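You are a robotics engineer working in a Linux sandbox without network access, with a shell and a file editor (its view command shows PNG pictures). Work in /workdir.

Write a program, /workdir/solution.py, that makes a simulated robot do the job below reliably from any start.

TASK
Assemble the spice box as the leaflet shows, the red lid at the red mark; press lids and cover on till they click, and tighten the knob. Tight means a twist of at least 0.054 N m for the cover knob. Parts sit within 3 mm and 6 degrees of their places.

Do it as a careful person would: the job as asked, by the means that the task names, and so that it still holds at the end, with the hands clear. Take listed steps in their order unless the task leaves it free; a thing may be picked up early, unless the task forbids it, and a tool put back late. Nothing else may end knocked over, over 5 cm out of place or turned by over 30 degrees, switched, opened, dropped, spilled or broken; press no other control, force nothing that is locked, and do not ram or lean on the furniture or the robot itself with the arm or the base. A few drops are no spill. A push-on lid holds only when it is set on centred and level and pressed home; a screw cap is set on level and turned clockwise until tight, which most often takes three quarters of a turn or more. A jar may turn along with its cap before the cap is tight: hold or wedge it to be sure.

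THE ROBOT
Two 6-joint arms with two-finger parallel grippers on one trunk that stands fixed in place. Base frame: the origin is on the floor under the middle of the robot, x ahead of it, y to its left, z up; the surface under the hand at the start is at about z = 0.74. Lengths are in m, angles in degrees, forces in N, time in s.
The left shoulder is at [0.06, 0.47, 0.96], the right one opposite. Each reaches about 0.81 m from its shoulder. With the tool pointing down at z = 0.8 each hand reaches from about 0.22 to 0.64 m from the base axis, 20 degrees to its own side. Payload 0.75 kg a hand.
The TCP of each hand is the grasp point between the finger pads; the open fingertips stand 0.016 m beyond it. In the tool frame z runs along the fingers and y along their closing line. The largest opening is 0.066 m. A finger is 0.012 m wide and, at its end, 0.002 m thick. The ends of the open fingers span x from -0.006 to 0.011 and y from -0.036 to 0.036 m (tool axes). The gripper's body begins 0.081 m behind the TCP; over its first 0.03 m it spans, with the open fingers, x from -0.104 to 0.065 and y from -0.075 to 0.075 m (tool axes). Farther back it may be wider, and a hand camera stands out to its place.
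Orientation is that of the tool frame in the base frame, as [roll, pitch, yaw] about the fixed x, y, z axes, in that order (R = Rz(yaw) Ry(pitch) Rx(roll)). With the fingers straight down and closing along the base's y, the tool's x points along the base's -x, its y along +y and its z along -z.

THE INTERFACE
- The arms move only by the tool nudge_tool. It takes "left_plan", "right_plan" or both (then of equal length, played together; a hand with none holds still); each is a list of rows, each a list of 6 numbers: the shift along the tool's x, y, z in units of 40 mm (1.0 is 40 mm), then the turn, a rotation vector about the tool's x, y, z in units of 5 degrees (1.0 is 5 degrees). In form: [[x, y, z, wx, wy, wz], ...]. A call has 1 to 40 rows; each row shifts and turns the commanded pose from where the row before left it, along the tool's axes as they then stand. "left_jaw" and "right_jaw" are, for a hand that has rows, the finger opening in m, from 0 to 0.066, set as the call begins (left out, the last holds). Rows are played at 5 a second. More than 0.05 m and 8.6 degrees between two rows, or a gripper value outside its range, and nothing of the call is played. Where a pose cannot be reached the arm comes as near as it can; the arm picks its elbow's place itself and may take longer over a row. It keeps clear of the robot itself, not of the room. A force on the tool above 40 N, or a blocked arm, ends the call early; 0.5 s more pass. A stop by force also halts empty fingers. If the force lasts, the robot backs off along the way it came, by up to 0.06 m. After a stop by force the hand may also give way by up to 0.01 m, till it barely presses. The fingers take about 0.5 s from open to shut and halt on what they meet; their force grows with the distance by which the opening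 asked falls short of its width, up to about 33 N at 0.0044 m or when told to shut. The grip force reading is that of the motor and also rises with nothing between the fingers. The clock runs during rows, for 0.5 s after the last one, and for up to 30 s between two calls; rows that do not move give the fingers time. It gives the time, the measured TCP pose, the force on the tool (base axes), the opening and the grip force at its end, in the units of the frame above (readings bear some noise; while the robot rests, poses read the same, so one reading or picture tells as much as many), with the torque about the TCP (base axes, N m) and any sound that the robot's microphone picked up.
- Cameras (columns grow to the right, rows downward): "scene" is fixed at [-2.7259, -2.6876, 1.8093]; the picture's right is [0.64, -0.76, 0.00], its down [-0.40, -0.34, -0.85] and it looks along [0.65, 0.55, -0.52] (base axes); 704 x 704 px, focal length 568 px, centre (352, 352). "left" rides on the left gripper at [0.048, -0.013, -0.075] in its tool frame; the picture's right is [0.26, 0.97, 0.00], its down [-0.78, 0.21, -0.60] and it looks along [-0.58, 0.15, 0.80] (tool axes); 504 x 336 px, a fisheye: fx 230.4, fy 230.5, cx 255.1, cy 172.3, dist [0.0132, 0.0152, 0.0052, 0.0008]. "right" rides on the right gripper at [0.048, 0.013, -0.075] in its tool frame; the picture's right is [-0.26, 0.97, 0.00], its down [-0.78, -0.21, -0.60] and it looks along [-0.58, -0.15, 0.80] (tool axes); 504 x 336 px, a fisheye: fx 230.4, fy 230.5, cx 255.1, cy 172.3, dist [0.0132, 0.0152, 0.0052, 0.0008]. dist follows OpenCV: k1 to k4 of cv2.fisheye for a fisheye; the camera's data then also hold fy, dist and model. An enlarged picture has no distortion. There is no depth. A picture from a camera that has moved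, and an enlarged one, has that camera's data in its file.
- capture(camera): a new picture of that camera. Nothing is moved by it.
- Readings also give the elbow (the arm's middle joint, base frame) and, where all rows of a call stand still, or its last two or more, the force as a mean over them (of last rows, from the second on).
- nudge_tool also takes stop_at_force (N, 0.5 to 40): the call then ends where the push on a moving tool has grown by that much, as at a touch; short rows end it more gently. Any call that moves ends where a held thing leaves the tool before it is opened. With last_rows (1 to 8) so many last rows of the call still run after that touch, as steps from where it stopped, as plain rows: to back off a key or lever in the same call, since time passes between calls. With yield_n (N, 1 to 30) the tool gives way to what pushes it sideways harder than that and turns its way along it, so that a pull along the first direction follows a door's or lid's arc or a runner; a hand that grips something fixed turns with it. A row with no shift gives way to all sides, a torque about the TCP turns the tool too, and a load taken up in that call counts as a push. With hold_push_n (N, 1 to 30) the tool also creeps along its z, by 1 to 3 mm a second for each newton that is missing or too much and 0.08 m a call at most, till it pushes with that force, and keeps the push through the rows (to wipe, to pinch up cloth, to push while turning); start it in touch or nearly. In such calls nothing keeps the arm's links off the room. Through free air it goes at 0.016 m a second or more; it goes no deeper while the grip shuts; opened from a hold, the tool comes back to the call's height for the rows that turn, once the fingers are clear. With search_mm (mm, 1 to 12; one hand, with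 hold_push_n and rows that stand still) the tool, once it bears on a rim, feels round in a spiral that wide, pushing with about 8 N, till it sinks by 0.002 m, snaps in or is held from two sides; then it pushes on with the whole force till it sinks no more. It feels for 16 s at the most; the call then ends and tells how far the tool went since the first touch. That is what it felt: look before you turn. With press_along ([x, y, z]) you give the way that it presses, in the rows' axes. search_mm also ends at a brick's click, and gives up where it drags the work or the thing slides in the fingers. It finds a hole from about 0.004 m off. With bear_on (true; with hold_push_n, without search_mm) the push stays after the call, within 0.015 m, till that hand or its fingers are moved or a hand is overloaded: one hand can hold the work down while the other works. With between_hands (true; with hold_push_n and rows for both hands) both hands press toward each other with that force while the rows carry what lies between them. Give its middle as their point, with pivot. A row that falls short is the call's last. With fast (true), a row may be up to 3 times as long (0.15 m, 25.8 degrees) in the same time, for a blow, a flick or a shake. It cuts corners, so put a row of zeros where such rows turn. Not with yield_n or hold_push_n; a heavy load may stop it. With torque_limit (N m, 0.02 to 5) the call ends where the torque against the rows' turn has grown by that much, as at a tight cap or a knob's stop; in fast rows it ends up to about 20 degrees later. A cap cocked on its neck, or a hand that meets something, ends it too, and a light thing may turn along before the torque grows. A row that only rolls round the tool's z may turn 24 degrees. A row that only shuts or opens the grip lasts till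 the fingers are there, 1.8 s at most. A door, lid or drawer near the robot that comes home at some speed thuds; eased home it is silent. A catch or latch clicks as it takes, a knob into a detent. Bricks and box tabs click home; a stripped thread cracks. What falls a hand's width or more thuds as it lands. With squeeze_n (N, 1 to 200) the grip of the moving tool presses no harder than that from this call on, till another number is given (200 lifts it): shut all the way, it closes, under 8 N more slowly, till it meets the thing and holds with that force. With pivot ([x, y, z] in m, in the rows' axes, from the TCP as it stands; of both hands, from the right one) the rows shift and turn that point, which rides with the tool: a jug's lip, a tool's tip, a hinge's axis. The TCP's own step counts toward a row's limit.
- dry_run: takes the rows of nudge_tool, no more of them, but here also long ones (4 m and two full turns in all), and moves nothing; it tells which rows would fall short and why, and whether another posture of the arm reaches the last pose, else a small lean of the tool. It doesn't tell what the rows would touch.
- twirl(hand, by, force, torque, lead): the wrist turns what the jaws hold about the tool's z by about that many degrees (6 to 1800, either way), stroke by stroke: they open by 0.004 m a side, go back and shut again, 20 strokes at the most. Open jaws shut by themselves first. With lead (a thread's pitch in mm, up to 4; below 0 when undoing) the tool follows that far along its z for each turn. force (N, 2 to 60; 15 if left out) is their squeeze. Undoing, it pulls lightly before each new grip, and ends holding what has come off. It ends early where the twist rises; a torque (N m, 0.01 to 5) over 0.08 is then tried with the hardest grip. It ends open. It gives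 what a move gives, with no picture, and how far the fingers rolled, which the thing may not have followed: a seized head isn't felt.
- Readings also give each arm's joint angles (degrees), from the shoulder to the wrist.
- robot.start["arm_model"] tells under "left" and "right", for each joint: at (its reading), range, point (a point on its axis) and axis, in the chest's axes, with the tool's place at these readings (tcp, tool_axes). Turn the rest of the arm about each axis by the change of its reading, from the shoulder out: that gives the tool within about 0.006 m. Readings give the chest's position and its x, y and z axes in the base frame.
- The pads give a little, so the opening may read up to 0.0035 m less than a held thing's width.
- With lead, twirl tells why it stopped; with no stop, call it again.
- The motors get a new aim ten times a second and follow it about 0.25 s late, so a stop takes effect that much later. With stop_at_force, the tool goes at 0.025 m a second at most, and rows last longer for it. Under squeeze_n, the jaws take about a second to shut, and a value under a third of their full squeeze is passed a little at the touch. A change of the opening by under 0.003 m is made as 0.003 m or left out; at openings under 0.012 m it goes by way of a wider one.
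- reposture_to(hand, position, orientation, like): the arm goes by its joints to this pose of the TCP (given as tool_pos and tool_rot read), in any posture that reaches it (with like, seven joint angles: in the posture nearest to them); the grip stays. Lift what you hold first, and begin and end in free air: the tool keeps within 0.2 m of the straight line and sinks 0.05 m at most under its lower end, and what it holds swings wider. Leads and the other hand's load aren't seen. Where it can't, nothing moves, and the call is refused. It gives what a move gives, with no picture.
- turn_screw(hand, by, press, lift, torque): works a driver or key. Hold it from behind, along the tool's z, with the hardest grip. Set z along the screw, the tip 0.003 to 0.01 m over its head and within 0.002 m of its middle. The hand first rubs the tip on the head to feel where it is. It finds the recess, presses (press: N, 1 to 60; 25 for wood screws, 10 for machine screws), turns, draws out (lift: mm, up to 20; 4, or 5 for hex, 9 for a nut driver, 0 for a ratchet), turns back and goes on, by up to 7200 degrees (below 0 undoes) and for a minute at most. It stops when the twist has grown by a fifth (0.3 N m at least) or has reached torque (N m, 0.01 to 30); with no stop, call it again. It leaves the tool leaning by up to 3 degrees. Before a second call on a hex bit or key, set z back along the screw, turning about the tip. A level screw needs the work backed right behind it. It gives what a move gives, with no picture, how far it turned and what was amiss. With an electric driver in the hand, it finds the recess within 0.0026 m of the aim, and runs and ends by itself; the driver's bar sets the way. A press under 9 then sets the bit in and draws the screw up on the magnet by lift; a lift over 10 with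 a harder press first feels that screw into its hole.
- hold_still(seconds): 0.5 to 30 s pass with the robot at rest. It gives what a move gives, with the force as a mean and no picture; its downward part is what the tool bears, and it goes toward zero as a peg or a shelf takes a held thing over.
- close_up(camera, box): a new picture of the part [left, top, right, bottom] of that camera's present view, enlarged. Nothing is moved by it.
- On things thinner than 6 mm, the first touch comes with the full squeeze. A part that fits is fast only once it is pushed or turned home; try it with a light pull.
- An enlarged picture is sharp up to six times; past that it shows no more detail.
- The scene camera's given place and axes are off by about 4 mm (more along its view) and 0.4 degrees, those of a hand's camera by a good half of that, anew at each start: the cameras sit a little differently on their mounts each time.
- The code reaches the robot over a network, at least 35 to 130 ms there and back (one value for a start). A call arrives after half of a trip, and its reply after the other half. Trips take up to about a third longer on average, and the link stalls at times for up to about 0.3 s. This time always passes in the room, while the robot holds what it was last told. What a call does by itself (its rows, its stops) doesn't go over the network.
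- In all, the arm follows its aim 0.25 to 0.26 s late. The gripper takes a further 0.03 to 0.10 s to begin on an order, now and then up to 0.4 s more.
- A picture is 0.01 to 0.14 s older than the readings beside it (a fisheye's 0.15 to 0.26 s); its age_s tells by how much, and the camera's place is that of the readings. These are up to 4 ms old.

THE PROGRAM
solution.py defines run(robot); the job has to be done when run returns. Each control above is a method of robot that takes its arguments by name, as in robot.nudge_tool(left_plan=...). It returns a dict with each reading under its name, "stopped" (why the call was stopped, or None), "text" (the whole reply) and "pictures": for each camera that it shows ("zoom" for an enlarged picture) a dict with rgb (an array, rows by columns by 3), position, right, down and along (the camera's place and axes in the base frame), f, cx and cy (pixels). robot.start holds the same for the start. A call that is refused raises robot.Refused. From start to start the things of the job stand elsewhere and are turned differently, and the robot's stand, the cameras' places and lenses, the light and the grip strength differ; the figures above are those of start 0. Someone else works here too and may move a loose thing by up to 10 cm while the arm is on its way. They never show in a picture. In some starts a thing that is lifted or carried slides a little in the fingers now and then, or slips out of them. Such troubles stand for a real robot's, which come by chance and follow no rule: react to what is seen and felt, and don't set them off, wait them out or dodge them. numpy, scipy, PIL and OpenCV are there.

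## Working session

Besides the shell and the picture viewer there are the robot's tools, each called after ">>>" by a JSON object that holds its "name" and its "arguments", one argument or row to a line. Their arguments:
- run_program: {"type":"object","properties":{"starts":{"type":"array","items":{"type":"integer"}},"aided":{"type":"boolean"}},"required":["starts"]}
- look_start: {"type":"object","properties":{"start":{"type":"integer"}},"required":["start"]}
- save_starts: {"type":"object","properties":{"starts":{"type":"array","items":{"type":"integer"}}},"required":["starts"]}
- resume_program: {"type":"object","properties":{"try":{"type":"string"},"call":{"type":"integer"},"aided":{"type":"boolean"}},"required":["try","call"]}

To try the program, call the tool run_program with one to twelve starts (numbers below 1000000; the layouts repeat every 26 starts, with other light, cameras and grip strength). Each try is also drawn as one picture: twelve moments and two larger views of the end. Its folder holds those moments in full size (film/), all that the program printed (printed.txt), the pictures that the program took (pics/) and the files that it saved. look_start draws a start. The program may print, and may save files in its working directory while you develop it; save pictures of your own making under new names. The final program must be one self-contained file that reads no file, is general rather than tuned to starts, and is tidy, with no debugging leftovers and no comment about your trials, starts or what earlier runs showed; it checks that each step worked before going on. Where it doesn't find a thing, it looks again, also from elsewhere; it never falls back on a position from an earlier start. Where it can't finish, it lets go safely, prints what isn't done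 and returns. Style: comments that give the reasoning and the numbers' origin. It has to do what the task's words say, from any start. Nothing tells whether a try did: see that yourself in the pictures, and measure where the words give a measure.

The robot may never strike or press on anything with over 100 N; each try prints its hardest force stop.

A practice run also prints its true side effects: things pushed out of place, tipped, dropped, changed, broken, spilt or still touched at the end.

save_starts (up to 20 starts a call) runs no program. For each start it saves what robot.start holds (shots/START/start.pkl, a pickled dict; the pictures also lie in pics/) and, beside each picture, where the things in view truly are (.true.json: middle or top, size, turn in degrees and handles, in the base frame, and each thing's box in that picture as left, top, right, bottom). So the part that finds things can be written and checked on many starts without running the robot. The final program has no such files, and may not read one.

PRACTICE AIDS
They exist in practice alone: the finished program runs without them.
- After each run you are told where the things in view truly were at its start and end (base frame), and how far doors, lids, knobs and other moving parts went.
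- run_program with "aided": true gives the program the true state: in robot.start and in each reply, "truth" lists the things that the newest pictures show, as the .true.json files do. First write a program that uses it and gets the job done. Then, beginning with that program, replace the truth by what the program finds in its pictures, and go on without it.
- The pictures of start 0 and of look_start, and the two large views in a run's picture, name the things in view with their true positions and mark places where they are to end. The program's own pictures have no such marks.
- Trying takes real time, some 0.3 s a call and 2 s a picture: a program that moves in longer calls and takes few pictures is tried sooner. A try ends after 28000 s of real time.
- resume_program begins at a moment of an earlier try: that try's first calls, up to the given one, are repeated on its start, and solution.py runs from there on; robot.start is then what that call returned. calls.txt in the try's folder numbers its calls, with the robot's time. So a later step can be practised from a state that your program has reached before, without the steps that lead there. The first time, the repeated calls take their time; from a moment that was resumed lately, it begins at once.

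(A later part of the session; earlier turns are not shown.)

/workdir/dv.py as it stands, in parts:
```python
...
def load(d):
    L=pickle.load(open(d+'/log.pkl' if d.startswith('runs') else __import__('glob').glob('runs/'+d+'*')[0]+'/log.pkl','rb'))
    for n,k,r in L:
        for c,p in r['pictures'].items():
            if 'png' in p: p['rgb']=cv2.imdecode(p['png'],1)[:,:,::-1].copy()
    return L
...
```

```bash
cd /workdir; cat e.py; echo ------; cat e_cups.py | head -5; cat t18.py; echo -----; cat t20.py; echo ----; cat t21.py; echo ----; cat t22.py; echo; cat t23.py; cat mont.py; ls runs; nproc
```

```text
def run(robot):
    A={h:Arm(robot,h) for h in ('right','left')}
    for a in A.values(): park(a);a.calibrate()
    for h,a in A.items():
        s=1 if h=='left' else -1
        for x,y,z,tilt,turn in ((.30,.36,1.02,0,0),(.45,.33,1.02,10,0),(.50,.30,.9,0,0),(.55,.15,1.0,25,0),(.55,.10,.9,35,0),(.42,.15,1.02,0,0),(.42,.02,.9,10,0),(.42,.02,.9,10,40),(.42,.02,.9,10,-40),(.40,.06,.9,0,140),(.40,.06,.9,0,-140),(.40,.06,.9,0,0),(.42,-.05,.9,30,0),(.28,.12,1.02,0,0),(.26,.2,.88,0,0),(.36,.25,.88,30,0),(.36,.25,.88,-15,0)):
            p=np.array([x,s*y,z])
            if abs(turn)>100: a.move((p,a.ori(p,tilt,0)))
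            a.move((p,a.ori(p,tilt,turn)));a.look()
        park(a)
------

np.set_printoptions(suppress=True,linewidth=150,precision=2,floatmode='fixed',sign=' ')
TR={}
def truth(robot,name,near=None):
    for n,k,r in robot.log:
from det0 import *
from dv import load
import sys,pickle,re
from scipy.optimize import least_squares
np.set_printoptions(suppress=True,precision=1,floatmode='fixed',sign=' ')
def scene(L):
    T={(o['name'],tuple(o['centre'])):o for n,k,r in L for o in r.get('truth',[])};m=[]
    for (n,c),o in T.items():
        X=np.r_[c[:2],TABLE]
        if n=='spice cup': m.append((CUP,X))
        elif n.endswith('lid'): m.append((LID,X))
        elif n=='spice tin': m+=[(TIN,X)]+[(RING,X+yawed(np.radians(o['yaw']-90))@s) for s in SEATS]
        elif n=='clear cover': m+=[(BOSS,X)]
    return T,m
def views(run):
    L=load(run);sh={l.split()[0]:np.array(re.findall(r'-?[\d.]+',l)[:3],float)/1000 for l in open(run+'/out.txt') if 'mount' in l}
    for i,(n,k,r) in enumerate(L):
        if h:=n=='capture' and k['camera']:
            v=View(r['pictures'][h]);p=np.array(last[h+'_tool_pos']);R=Rot.from_euler('xyz',last[h+'_tool_rot'],degrees=True).as_matrix()
            cR,ct=R.T@v.R,R.T@(v.t-p)+sh[h];mask_fingers(v,cR,ct,.066);yield i,h,v,p,R,cR,ct,np.array(last[h+'_joint angles'])[JOINTS]
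        if 'left_tool_pos' in r: last=r
if __name__=='__main__':
  D=[]
  for run in ('runs/024_start3','runs/024_start6'):
    T,m=scene(load(run))
    for i,h,v,p,R,cR,ct,q in views(run):
        Rc,tc=R@cR,p+R@ct;P=Plan(v,Rc,tc);A=[];B=[]
        for k,nm,z in (('lid','lid',.006),('cup','spice cup',.045)):
            pk=P.peaks(RINGS[k],.4)
            for n,c in T:
                if n.endswith(nm):
                    mm_=[x for x in pk if norm(x[1][:2]-c[:2])<.04]
                    if mm_: A.append(unit(mm_[0][1]+z*UP-tc));B.append(np.r_[c[:2],TABLE+z])
        if len(A)<3: print('-');continue
        A,B=np.array(A),np.array(B);r=least_squares(lambda x:(A@rotvec(x).T-unit(B-p-rotvec(x)@(tc-p))).ravel(),O,loss='cauchy',f_scale=.005)
        E=rotvec(r.x);Rc,tc=E@Rc,p+E@(tc-p)
        Rf,tf,hit,C=fit(v,m,Rc.T,-Rc.T@tc,cov(Rc,3,.7),(),tc,24,px=4)
        Rc,tc=Rf.T,-Rf.T@tf;Rt=Rc@cR.T;pt=tc-Rt@ct
        print(run[-1],h[0],p*100,'q456',q[3:].round(),'%.2f'%hit,'Etool',np.degrees(angle_of(R.T@Rt)),'dp',(pt-p)*1000);D.append((run,h,q,p,R,pt,Rt,hit))
  pickle.dump(D,open('E.pkl','wb'))
-----
from t18 import *
import json,glob
from mont import mont
def top(v,Rc,tc):
    G=np.stack([*np.meshgrid(np.arange(.95,.1,-.002),np.arange(.62,-.52,-.002),indexing='ij')],-1);G=np.dstack([G,np.full(G.shape[:2],TABLE)])
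    X=(G-tc)@Rc;uv=v.project(X);return v.sample(uv,v.rgb),v.sees(uv)*unit(X)[...,2].clip(0)*(tc[2]-TABLE)/norm(X,axis=-1)
ims=[]
for s in (0,1,2,3,4,6,7,8,9,10,11,12):
    st=pickle.load(open('shots/%d/start.pkl'%s,'rb'));T={}
    for f in glob.glob('shots/%d/pics/*.true.json'%s):
        for o in json.load(open(f))['things']: T[(o['name'],tuple(o['centre']))]=o
    best=0;im=0
    for s2 in (s,s+26):
      if not glob.glob('shots/%d'%s2): continue
      st=pickle.load(open('shots/%d/start.pkl'%s2,'rb'))
      for h in ('left','right'):
        v=View(st['pictures'][h]);p=np.array(st[h+'_tool_pos']);R=Rot.from_euler('xyz',st[h+'_tool_rot'],degrees=True).as_matrix()
        mask_fingers(v,R.T@v.R,R.T@(v.t-p),.066,.004);P=Plan(v,v.R,v.t);A=[];B=[]
        for k,nm,z in (('lid','lid',.006),('cup','spice cup',.045)):
            pk=P.peaks(RINGS[k],.4)
            for n,c in T:
                if n.endswith(nm):
                    m=[q for q in pk if norm(q[1][:2]-c[:2])<.045]
                    if m: A.append(unit(m[0][1]+z*UP-v.t));B.append(unit(np.r_[c[:2],TABLE+z]-v.t))
        if len(A)<3: continue
        A,B=np.array(A),np.array(B);r=least_squares(lambda x:(A@rotvec(x).T-B).ravel(),O,loss='cauchy',f_scale=.005)
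        a,w=top(v,rotvec(r.x)@v.R,v.t);im=np.where((w>best)[...,None],a,im).astype(np.uint8);best=np.maximum(best,w)
    im=im[:,:,::-1].copy()
    for x in (.2,.6,.7,.8): cv2.line(im,(0,int((.95-x)/.002)),(600,int((.95-x)/.002)),(0,255,255),1)
    for y in (-.4,0,.4): cv2.line(im,(int((.62-y)/.002),0),(int((.62-y)/.002),600),(0,255,255),1)
    cv2.putText(im,str(s),(4,30),0,1,(0,255,255),2);ims.append(im)
mont(ims,'v/a.jpg',4,.85)
----
from t18 import *
D=pickle.load(open('E.pkl','rb'))
def ray(v,uv):
    p=v.pic;d=(uv-[p['cx']-.5,p['cy']-.5])/[p['f'],p['fy']];r=norm(d,axis=1);t=r.copy();k=p['dist']
    for _ in range(8): t=r/(1+t*t*(k[0]+t*t*(k[1]+t*t*(k[2]+t*t*k[3]))))
    return np.c_[d/r[:,None]*np.sin(t)[:,None],np.cos(t)]
for run in ('runs/024_start3','runs/024_start6'):
    V=[]
    for i,h,v,p,R,cR,ct,q in views(run):
        m=[x for x in D if x[0]==run and x[1]==h and norm(x[3]-p)<1e-6]
        if m: x=m[0];V.append((v,x[6]@cR,x[5]+x[6]@ct,cv2.SIFT_create().detectAndCompute(cv2.resize(v.rgb,None,fx=2,fy=2),None)))
    P=[]
    for i in range(len(V)):
        for j in range(i):
            (v1,R1,t1,(k1,d1)),(v2,R2,t2,(k2,d2))=V[i],V[j]
            if norm(t1-t2)<.08: continue
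            M=[a for a,b in cv2.BFMatcher().knnMatch(d1,d2,k=2) if a.distance<.65*b.distance]
            if not M: continue
            a=ray(v1,np.array([k1[m.queryIdx].pt for m in M])/2-.25)@R1.T;b=ray(v2,np.array([k2[m.trainIdx].pt for m in M])/2-.25)@R2.T
            for u,w in zip(a,b):
                s,res=np.linalg.lstsq(np.c_[u,-w],t2-t1,rcond=None)[:2]
                if len(res) and res[0]<.001**2 and s.min()>.12 and u@w<.97: P.append(t1+s[0]*u)
    P=np.array(P);Q=P[(P[:,0]>.62)&(P[:,0]<.9)&(abs(P[:,1])<.28)&(P[:,2]>.77)]
    r=least_squares(lambda x:x[0]+x[1]*Q[:,1]+x[2]*(Q[:,2]-.74)-Q[:,0],[.7,0,.3],loss='cauchy',f_scale=.003);ok=abs(r.fun)<.005
    print(run,r.x.round(3).tolist(),ok.sum(),len(Q),Q[ok].min(0).round(3).tolist(),Q[ok].max(0).round(3).tolist())
    Q=P[(P[:,1]>.33)&(P[:,1]<.6)&(P[:,0]<.7)];print(' clamp z',np.percentile(Q[:,2],[50,90,100]).round(3).tolist())
----
from t18 import *
import json,glob
KIND={'spice cup':'cup','spice tin':'tin','clear cover':'cover','cover knob':'knob'}
def cases():
    D=pickle.load(open('E.pkl','rb'))
    for run in ('runs/024_start3','runs/024_start6'):
        T,m=scene(load(run))
        for i,h,v,p,R,cR,ct,q in views(run):
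            m=[x for x in D if x[0]==run and x[1]==h and norm(x[3]-p)<1e-6]
            if m: x=m[0];yield run[-1]+h[0]+str(i),v,x[6]@cR,x[5]+x[6]@ct,T
    for d in sorted(glob.glob('shots/*')):
      st=pickle.load(open(d+'/start.pkl','rb'));T={}
      for f in glob.glob('shots/%d/pics/*.true.json'%(int(d[6:])%26))+glob.glob(d+'/pics/*.true.json'):
        for o in json.load(open(f))['things']: T[(o['name'],tuple(o['centre']))]=o
      for h in ('left','right'):
        v=View(st['pictures'][h]);p=np.array(st[h+'_tool_pos']);R=Rot.from_euler('xyz',st[h+'_tool_rot'],degrees=True).as_matrix()
        mask_fingers(v,R.T@v.R,R.T@(v.t-p),.066,.004);P=Plan(v,v.R,v.t);A=[];B=[]
        for k,nm,z in (('lid','lid',.006),('cup','spice cup',.045)):
            pk=P.peaks(RINGS[k],.4)
            for n,c in T:
                if n.endswith(nm):
                    m=[q for q in pk if norm(q[1][:2]-c[:2])<.045]
                    if m: A.append(unit(m[0][1]+z*UP-v.t));B.append(np.r_[c[:2],TABLE+z])
        if len(A)<5: continue
        A,B=np.array(A),np.array(B);r=least_squares(lambda x:(A@rotvec(x).T-unit(B-p-rotvec(x)@(v.t-p))).ravel(),O,loss='cauchy',f_scale=.005)
        yield d[6:]+h[0],v,rotvec(r.x)@v.R,p+rotvec(r.x)@(v.t-p),T
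if __name__=='__main__':
  C=list(cases());pickle.dump(C,open('cases.pkl','wb'));print(len(C))

from t22 import *
C=pickle.load(open('cases.pkl','rb'))
RINGS=dict(cup=[(23.3,45,1)],lid=[(24.7,7,1)],knob=[(15,21,1)],cover=[(13,64,1),(105.6,1,1),(105.6,10,.5)])
res={k:([],[]) for k in RINGS};col={}
for tag,v,Rc,tc,T in C:
    parts=[(KIND.get(n,'lid' if 'lid' in n else None),np.r_[c[:2],TABLE],n) for n,c in T];P=Plan(v,Rc,tc)
    a=np.linspace(0,6.28,24,endpoint=False);circ=lambda X,r,z:v.project((np.c_[X[0]+r/1000*np.cos(a),X[1]+r/1000*np.sin(a),0*a+TABLE+z/1000]-tc)@Rc)
    G=np.stack(np.meshgrid(np.arange(.25,.66,.01),np.arange(-.35,.35,.01),[TABLE]),-1).reshape(-1,3);uv=v.project((G-tc)@Rc);uv=uv[v.sees(uv)];tab=np.median(v.sample(uv[None],v.rgb)[0],0)
    for k in RINGS:
        pk=[c for c in P.peaks(RINGS[k],.1) if .19<c[1][0]<.77 and abs(c[1][1])<.48 and norm(c[1][:2]-tc[:2])<1.3*P.h]
        for kk,X,n in parts:
            if kk!=k: continue
            vis=v.sees(circ(X,*RINGS[k][0][:2])).mean();ob=norm(X[:2]-tc[:2])/P.h
            if vis>.9 and ob<1.2:
                m=[c for c in pk if norm(c[1][:2]-X[:2])<.015];res[k][0].append((m[0][0] if m else 0,tag,n,round(ob,2),norm(m[0][1][:2]-X[:2]) if m else 0))
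                if m and k in('lid','knob'): col.setdefault(n,[]).append(np.r_[np.median(v.sample(circ(m[0][1],*((17,9) if k=='lid' else (8,26)))[None],v.rgb)[0],0),tab])
        for sc,Y,vis in pk:
            near=min(parts,key=lambda q:norm(q[1][:2]-Y[:2])-(.09 if q[0]=='tin' else 0))
            if not any(kk==k and norm(Y[:2]-X[:2])<.015 for kk,X,n in parts):
                res[k][1].append((sc,tag,Y[:2].round(2),near[2] if norm(near[1][:2]-Y[:2])<(.13 if near[0]=='tin' else .08) else '-'))
for k,(tp,fp) in res.items():
    s=np.array([t[0] for t in tp]);print(k,len(tp),'true pct',np.percentile(s,[0,5,25,50,90]).round(2).tolist(),'err',np.percentile([t[4] for t in tp],[50,95]).round(3).tolist(),[(round(float(t[0]),2),)+t[1:3] for t in sorted(tp,key=lambda t:t[0])[:3]])
    for lab in ('-','cup','lid','cover'):
        f=sorted([x for x in fp if x[3].endswith(lab)],key=lambda t:-t[0]);print('   false',lab,[int(sum(x[0]>t for x in f)) for t in (.2,.3,.4,.5)],[(round(float(x[0]),2),x[1],x[2].tolist()) for x in f[:2]])
for n,c in col.items():
    c=np.array(c,float);r=np.log((c[:,:3]+20)/(c[:,3:]+20));print(n,len(c),c.mean(0).round(),'ratio',np.exp(r.mean(0)).round(2).tolist(),'sd bright',r.mean(1).std().round(2),'hue',(r-r.mean(1,keepdims=True)).std(0).round(2).tolist())
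import sys,cv2,numpy as np
def mont(files,out,cols=2,scale=1.0,rot=False,label=True):
    ims=[]
    for f in files:
        im=cv2.imread(f) if isinstance(f,str) else f
        if rot: im=im[::-1,::-1].copy()
        if scale!=1: im=cv2.resize(im,None,fx=scale,fy=scale,interpolation=cv2.INTER_CUBIC if scale>1 else cv2.INTER_AREA)
        if label and isinstance(f,str): cv2.putText(im,f[-28:],(2,12),0,0.4,(0,255,255),1)
        ims.append(im)
    h=max(i.shape[0] for i in ims);w=max(i.shape[1] for i in ims)
    rows=(len(ims)+cols-1)//cols
    M=np.zeros((rows*h,cols*w,3),np.uint8)
    for k,i in enumerate(ims): M[k//cols*h:k//cols*h+i.shape[0],k%cols*w:k%cols*w+i.shape[1]]=i
    cv2.imwrite(out,M)
if __name__=='__main__':
    mont(sys.argv[4:],sys.argv[1],int(sys.argv[2]),float(sys.argv[3]))
002_start1
003_start1
004_start0
004_start1
004_start7
005_start0
005_start1
005_start7
006_start27
006_start8
007_start1
008_start0
009_start0
010_start4
011_start0
012_start2
013_start0
014_start0
015_start0
016_start0
017_start0
018_start10
019_start10
020_start10
021_start10
022_start10
024_start3
024_start6
2
```

```bash
cd /workdir; ls runs/022*; cat runs/022*/solution.py 2>/dev/null | sed -n '/^def put_lid/,$p' | head -120; python3 -c "
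import pickle
s=pickle.load(open('shots/0/start.pkl','rb'));print(s.keys());print(s['arm_model']['left'])"
```

```text
calls.txt
film
film.png
pics
printed.txt
solution.py
dict_keys(['stopped', 'text', 'clock', 'left_tool_pos', 'left_tool_rot', 'left_force', 'left_wrist_torque', 'left_gripper_width', 'left_grasp_force', 'left_joint angles', 'left_elbow', 'right_tool_pos', 'right_tool_rot', 'right_force', 'right_wrist_torque', 'right_gripper_width', 'right_grasp_force', 'right_joint angles', 'right_elbow', 'chest position', 'chest axes', 'pictures', 'arm_model'])
{'at': [15.71, 9.39, 0.0, 83.32, -0.08, 88.53, 15.61], 'range': [[-175.0, 175.0], [-104.0, 70.0], [0.0, 0.0], [2.0, 178.0], [-175.0, 175.0], [-105.0, 126.0], [-175.0, 175.0]], 'point': [[0.06, 0.47, -0.048], [0.06, 0.47, 0.0], [0.06, 0.47, 0.0], [0.1637, 0.4408, 0.2863], [0.356, 0.3868, 0.2768], [0.4521, 0.3597, 0.2721], [0.45, 0.3605, 0.1674]], 'axis': [[0.0, 0.0, -1.0], [0.2707, 0.9627, 0.0], [0.0, 0.0, 0.0], [0.2707, 0.9627, 0.0], [-0.9616, 0.2704, 0.0473], [0.2708, 0.9626, 0.0015], [0.0205, -0.0073, 0.9998]], 'slides': [False, False, False, False, False, False, False], 'tcp': [0.4481, 0.3612, 0.0724], 'tool_axes': [[-0.9998, 0.0009, 0.0198], [0.0011, 1.0, 0.0073], [-0.0197, 0.0073, -0.9998]]}
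```

```bash
cd /workdir; ls runs/021*; for r in 021 022; do sed -n '/^def put_lid/,/development wrapper/p' runs/$r*/solution.py | tail -n +16; echo =======; done; cat runs/022*/printed.txt | head -80; cat shots/0/pics/000_left.true.json | head -c 1500
```

```text
calls.txt
film
film.png
log.pkl
o000.jpg
o001.jpg
o002.jpg
o003.jpg
o004.jpg
o005.jpg
o006.jpg
o007.jpg
o008.jpg
o009.jpg
o010.jpg
o011.jpg
o012.jpg
o013.jpg
o014.jpg
o015.jpg
o016.jpg
out.txt
pics
printed.txt
solution.py
def cover_inhand(a,held,v,pos,ang):
    held[0]=[(BOSS,O)];inhand(a,held,v,.06,pos,ang)
    held[0]=[(BOSS,O),(BAND,O)];inhand(a,held,v,.06,.4,ang)
def put_cover(a,tin):
    X=foot(truth(a.robot,'clear cover')[0]);tilt=max(need_tilt(a,X,.80),need_tilt(a,tin.X,.82));print('COVER',X,tilt)
    p=X+.13*UP;a.move((p,a.ori(p,0)));a.robot.hold_still(seconds=1);a.look();X=foot(truth(a.robot,'clear cover')[0])
    held=pick(a,BOSS,X,tilt,.055,opening=.05)
    cover_inhand(a,held,a.look(a.p-.04*UP,.14),1,2)
    S=tin.X
    def see(i):
        v=a.look(tin.X+.03*UP,.16);cover_inhand(a,held,v,1,1)
        tin.X,tin.R,it=locate(a,v,tin.model,tin.X,tin.R,4 if i==0 else 1.5,1.5 if i==0 else .7,.02,[held],starts=24 if i==0 else 6);shot(v,[it,held])
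        Rc,tc=a.camera();rel=Rc@held[2]+tc-tin.X;print(' rel',rel*1000,'axis',np.degrees(Rc@held[1][:,2])[:2]);return rel
    for i in range(6):
        pose=held_pose(a,held,tin.X+(.075 if i==0 else .037)*UP,a.ori(tin.X,tilt))
        if i==0: a.goto((a.p+[0,0,max(0,pose[0][2]+.02-a.p[2])],a.E@a.R),(pose[0]+.02*UP,pose[1]),pose)
        else: a.approach(*pose,.016,gain=.8 if i==1 else .4)
        rel=see(i)
        if i and norm(rel[:2])<.001: break
    pose=held_pose(a,held,tin.X+.022*UP,a.ori(tin.X,tilt))
    for push in (0,8,18,28,38):
        r=a.sink(*pose,push,rest=3);print('push',push,'err',(a.p-pose[0])*1000,'F',a.force);see(1)
        if 'snap' in r['text'] or r['stopped']: break
    if not r['stopped']: a.sink(*pose)
    a.grip(.045);a.goto((a.p+.06*UP,a.E@a.R),step=.01)
    v=a.look(tin.X+.03*UP,.16)
    tin.X,tin.R,it=locate(a,v,tin.model,tin.X,tin.R,2,1,.02);Rc,tc=a.camera()
    c=[0,Rc.T,Rc.T@(tin.X+.022*UP-tc)];cover_inhand(a,c,v,2,1);shot(v,[it,c]);print('cover on tin',(Rc@c[2]+tc-tin.X)*1000)
    return Rc@c[2]+tc
def tr(a):
    a.look();T={o['name']:o for o in a.robot.log[-1][2]['truth']}
    print(' T',[(T[n]['centre'][k:],T[n]['yaw'],T[n]['tilt']) for n,k in (('clear cover',2),('cover knob',0)) if n in T],'p',a.p*1000,'J6 %.1f'%np.degrees(a.q[5]),'M',a.reply[a.name+'_wrist_torque'][2],'F',a.force)
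def roll(a,deg,step=12,**k):
    n=int(np.ceil(abs(deg)/step));d=np.zeros(6);d[5]=np.radians(deg);keep=a.aim.copy(),a.bias.copy()
    r=a.send([a.aim+d*(i+1)/n for i in range(n)],**k)
    print('ROLL',deg,r['stopped']);return r
def put_knob(a,C,tin):
    global TIP
    X=foot(truth(a.robot,'cover knob')[0]);print('KNOB',X)
    TIP=np.array([0,0,.0164]);ANG[0]=.02
    held=pick(a,KNOB,X,0,.015,opening=.05)
    print(' knob in tool',(a.cam_t+a.cam_R@held[2])*1000,np.degrees(a.cam_R@held[1][:,2]))
    m=tin.model+[(BOSS,.0203*UP),(BAND,.0203*UP)]
    def see(i,C):
        v=a.look(C+.07*UP,.07);ANG[0]=.02;inhand(a,held,v,.02,1,.3);ANG[0]=1
        tin.X,tin.R,it=locate(a,v,m,tin.X,tin.R,4 if i==0 else 1.5,1 if i==0 else .5,.02,[held],starts=24 if i==0 else 6);shot(v,[it,held]);C=tin.X+.0203*UP
        Rc,tc=a.camera();R,t,hit,_=fit(v,[(BOSS,O)],Rc.T,Rc.T@(C-tc),cov(Rc,1,.02),[held],.06*UP,8);print('  boss %.2f'%hit,(Rc@t+tc-C)*1000)
        rel=Rc@held[2]+tc-C;print(' rel',rel*1000,'axis',np.degrees(Rc@held[1][:,2])[:2]);return C,rel
    for i in range(7):
        pose=held_pose(a,held,C+(.105 if i==0 else .079)*UP,a.ori(C,0))
        if i==0: a.goto((a.p+[0,0,max(0,pose[0][2]+.02-a.p[2])],a.E@a.R),(pose[0]+.02*UP,pose[1]),pose)
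        else: a.approach(*pose,.016,gain=.8 if i==1 else .4)
        C,rel=see(i,C)
        if i and norm(rel[:2])<.0007: break
    for z,push in ((.070,0),(.070,5)):
        pose=held_pose(a,held,C+z*UP,a.ori(C,0));a.sink(*pose,push,rest=3);print('push',z,push,'err',(a.p-pose[0])*1000,'F',a.force);C,rel=see(1,C)
    a.sink(*pose,0);tr(a);print('MARK',a.robot.n)
    a.grip(.045);tr(a)
    for k in range(4):
        roll(a,-150-np.degrees(a.aim[5]),20);tr(a);a.grip(0.);tr(a)
        for i in range(4):
            r=roll(a,70,torque_limit=.1);tr(a)
            if r['stopped']: break
        if r['stopped']: break
        a.grip(.045)
    for lim in (.1,.15,.25):
        r=roll(a,20,4,torque_limit=lim);tr(a)
    a.grip(.05);a.goto((a.p+.06*UP,a.E@a.R),step=.01);tr(a)
def run(robot):
    a,b,tin=setup(robot)
    C=put_cover(b,tin)
    put_knob(b,C,tin)
    park(b)
    p=np.array([.55,-.15,.92]);b.move((p,b.ori(p,45)));b.look();b.look(np.array([.8,-.02,.82]),.08)

# ---- development wrapper: logs every call ----
=======
=======
[([0.44, -0.041, 0.756], -90.0), ([0.798], -72.0), ([0.84], -141.0)] [0.4394, -0.0425, 0.8554] 140.0 0.04 None []
[([0.44, -0.041, 0.756], -90.0), ([0.798], -72.0), ([0.839], -70.0)] [0.4395, -0.0448, 0.8537] 139.6 0.01 None []
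[([0.439, -0.041, 0.756], -92.0), ([0.798], -74.0), ([0.839], 1.0)] [0.4381, -0.0446, 0.8521] 139.9 0.06 None []
[([0.437, -0.039, 0.756], -94.0), ([0.798], -76.0), ([0.838], -178.0)] [0.4352, -0.0417, 0.8529] 29.2 -0.15 stopped in row 19 (right hand): the torque grew by the amount asked; the commanded pose is now the measured one []
0.06
[([0.437, -0.04, 0.756], -96.0), ([0.798], -78.0), ([0.838], -179.0)] [0.4353, -0.042, 0.8525] -98.8 -0.17 stopped in row 3 (right hand): the torque grew by the amount asked; the commanded pose is now the measured one []
0.08
[([0.437, -0.04, 0.756], -97.0), ([0.798], -79.0), ([0.838], 179.0)] [0.4356, -0.042, 0.8525] -96.8 -0.2 stopped in row 3 (right hand): the torque grew by the amount asked; the commanded pose is now the measured one []
0.1
[([0.437, -0.039, 0.756], -99.0), ([0.798], -81.0), ([0.838], 178.0)] [0.4355, -0.0419, 0.8525] -95.5 -0.15 stopped in row 3 (right hand): the torque grew by the amount asked; the commanded pose is now the measured one []
0.15
[([0.437, -0.039, 0.756], -100.0), ([0.798], -83.0), ([0.838], 176.0)] [0.4358, -0.0419, 0.8525] -93.5 -0.18 stopped in row 3 (right hand): the torque grew by the amount asked; the commanded pose is now the measured one []
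0.25
[([0.437, -0.04, 0.756], -104.0), ([0.798], -86.0), ([0.838], 172.0)] [0.4363, -0.0425, 0.8525] -89.7 -0.1 stopped in row 4 (right hand): the torque grew by the amount asked; the commanded pose is now the measured one []
[([0.437, -0.04, 0.756], -104.0), ([0.798], -86.0), ([0.838], 172.0)] [0.4359, -0.043, 0.8525] -89.9 -0.08 None []
{"time_s": 0.0, "things": [{"name": "spice tin", "centre": [0.406, 0.014, 0.756], "size": [0.211, 0.211, 0.032], "yaw": -91.0, "tilt": 0, "foot_top_z": [0.74, 0.772], "box": [-10, -71, 143, 103]}, {"name": "spice cup", "centre": [0.331, 0.172, 0.762], "size": [0.049, 0.049, 0.045], "yaw": 104.0, "tilt": 0, "foot_top_z": [0.74, 0.785], "box": [109, -56, 171, -1]}, {"name": "spice cup", "centre": [0.476, 0.222, 0.762], "size": [0.049, 0.049, 0.045], "yaw": 6.0, "tilt": 0, "foot_top_z": [0.74, 0.785], "box": [139, 49, 183, 89]}, {"name": "spice cup", "centre": [0.561, 0.364, 0.762], "size": [0.049, 0.049, 0.045], "yaw": -8.0, "tilt": 0, "foot_top_z": [0.74, 0.785], "box": [227, 114, 258, 151]}, {"name": "spice cup", "centre": [0.244, 0.273, 0.762], "size": [0.049, 0.049, 0.045], "yaw": -89.0, "tilt": 0, "foot_top_z": [0.74, 0.785], "box": [194, -104, 243, -58]}, {"name": "spice cup", "centre": [0.244, 0.171, 0.762], "size": [0.049, 0.049, 0.045], "yaw": 20.0, "tilt": 0, "foot_top_z": [0.74, 0.785], "box": [113, -97, 179, -54]}, {"name": "spice cup", "centre": [0.326, 0.284, 0.762], "size": [0.049, 0.049, 0.045], "yaw": 157.0, "tilt": 0, "foot_top_z": [0.74, 0.785], "box": [193, -49, 238, -6]}, {"name": "spice cup", "centre": [0.454, 0.296, 0.762], "size": [0.049, 0.049, 0.045], "yaw": 158.0, "tilt": 0, "foot_top_z": [0.74, 0.785], "box": [189, 43, 229, 80]}, {"name": "red cup lid", "centre": [0.594, -0.09, 0.751], "size": [0.05, 0.05, 0.022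], "yaw": -41.0, "tilt": 0, "foot_top_z
```

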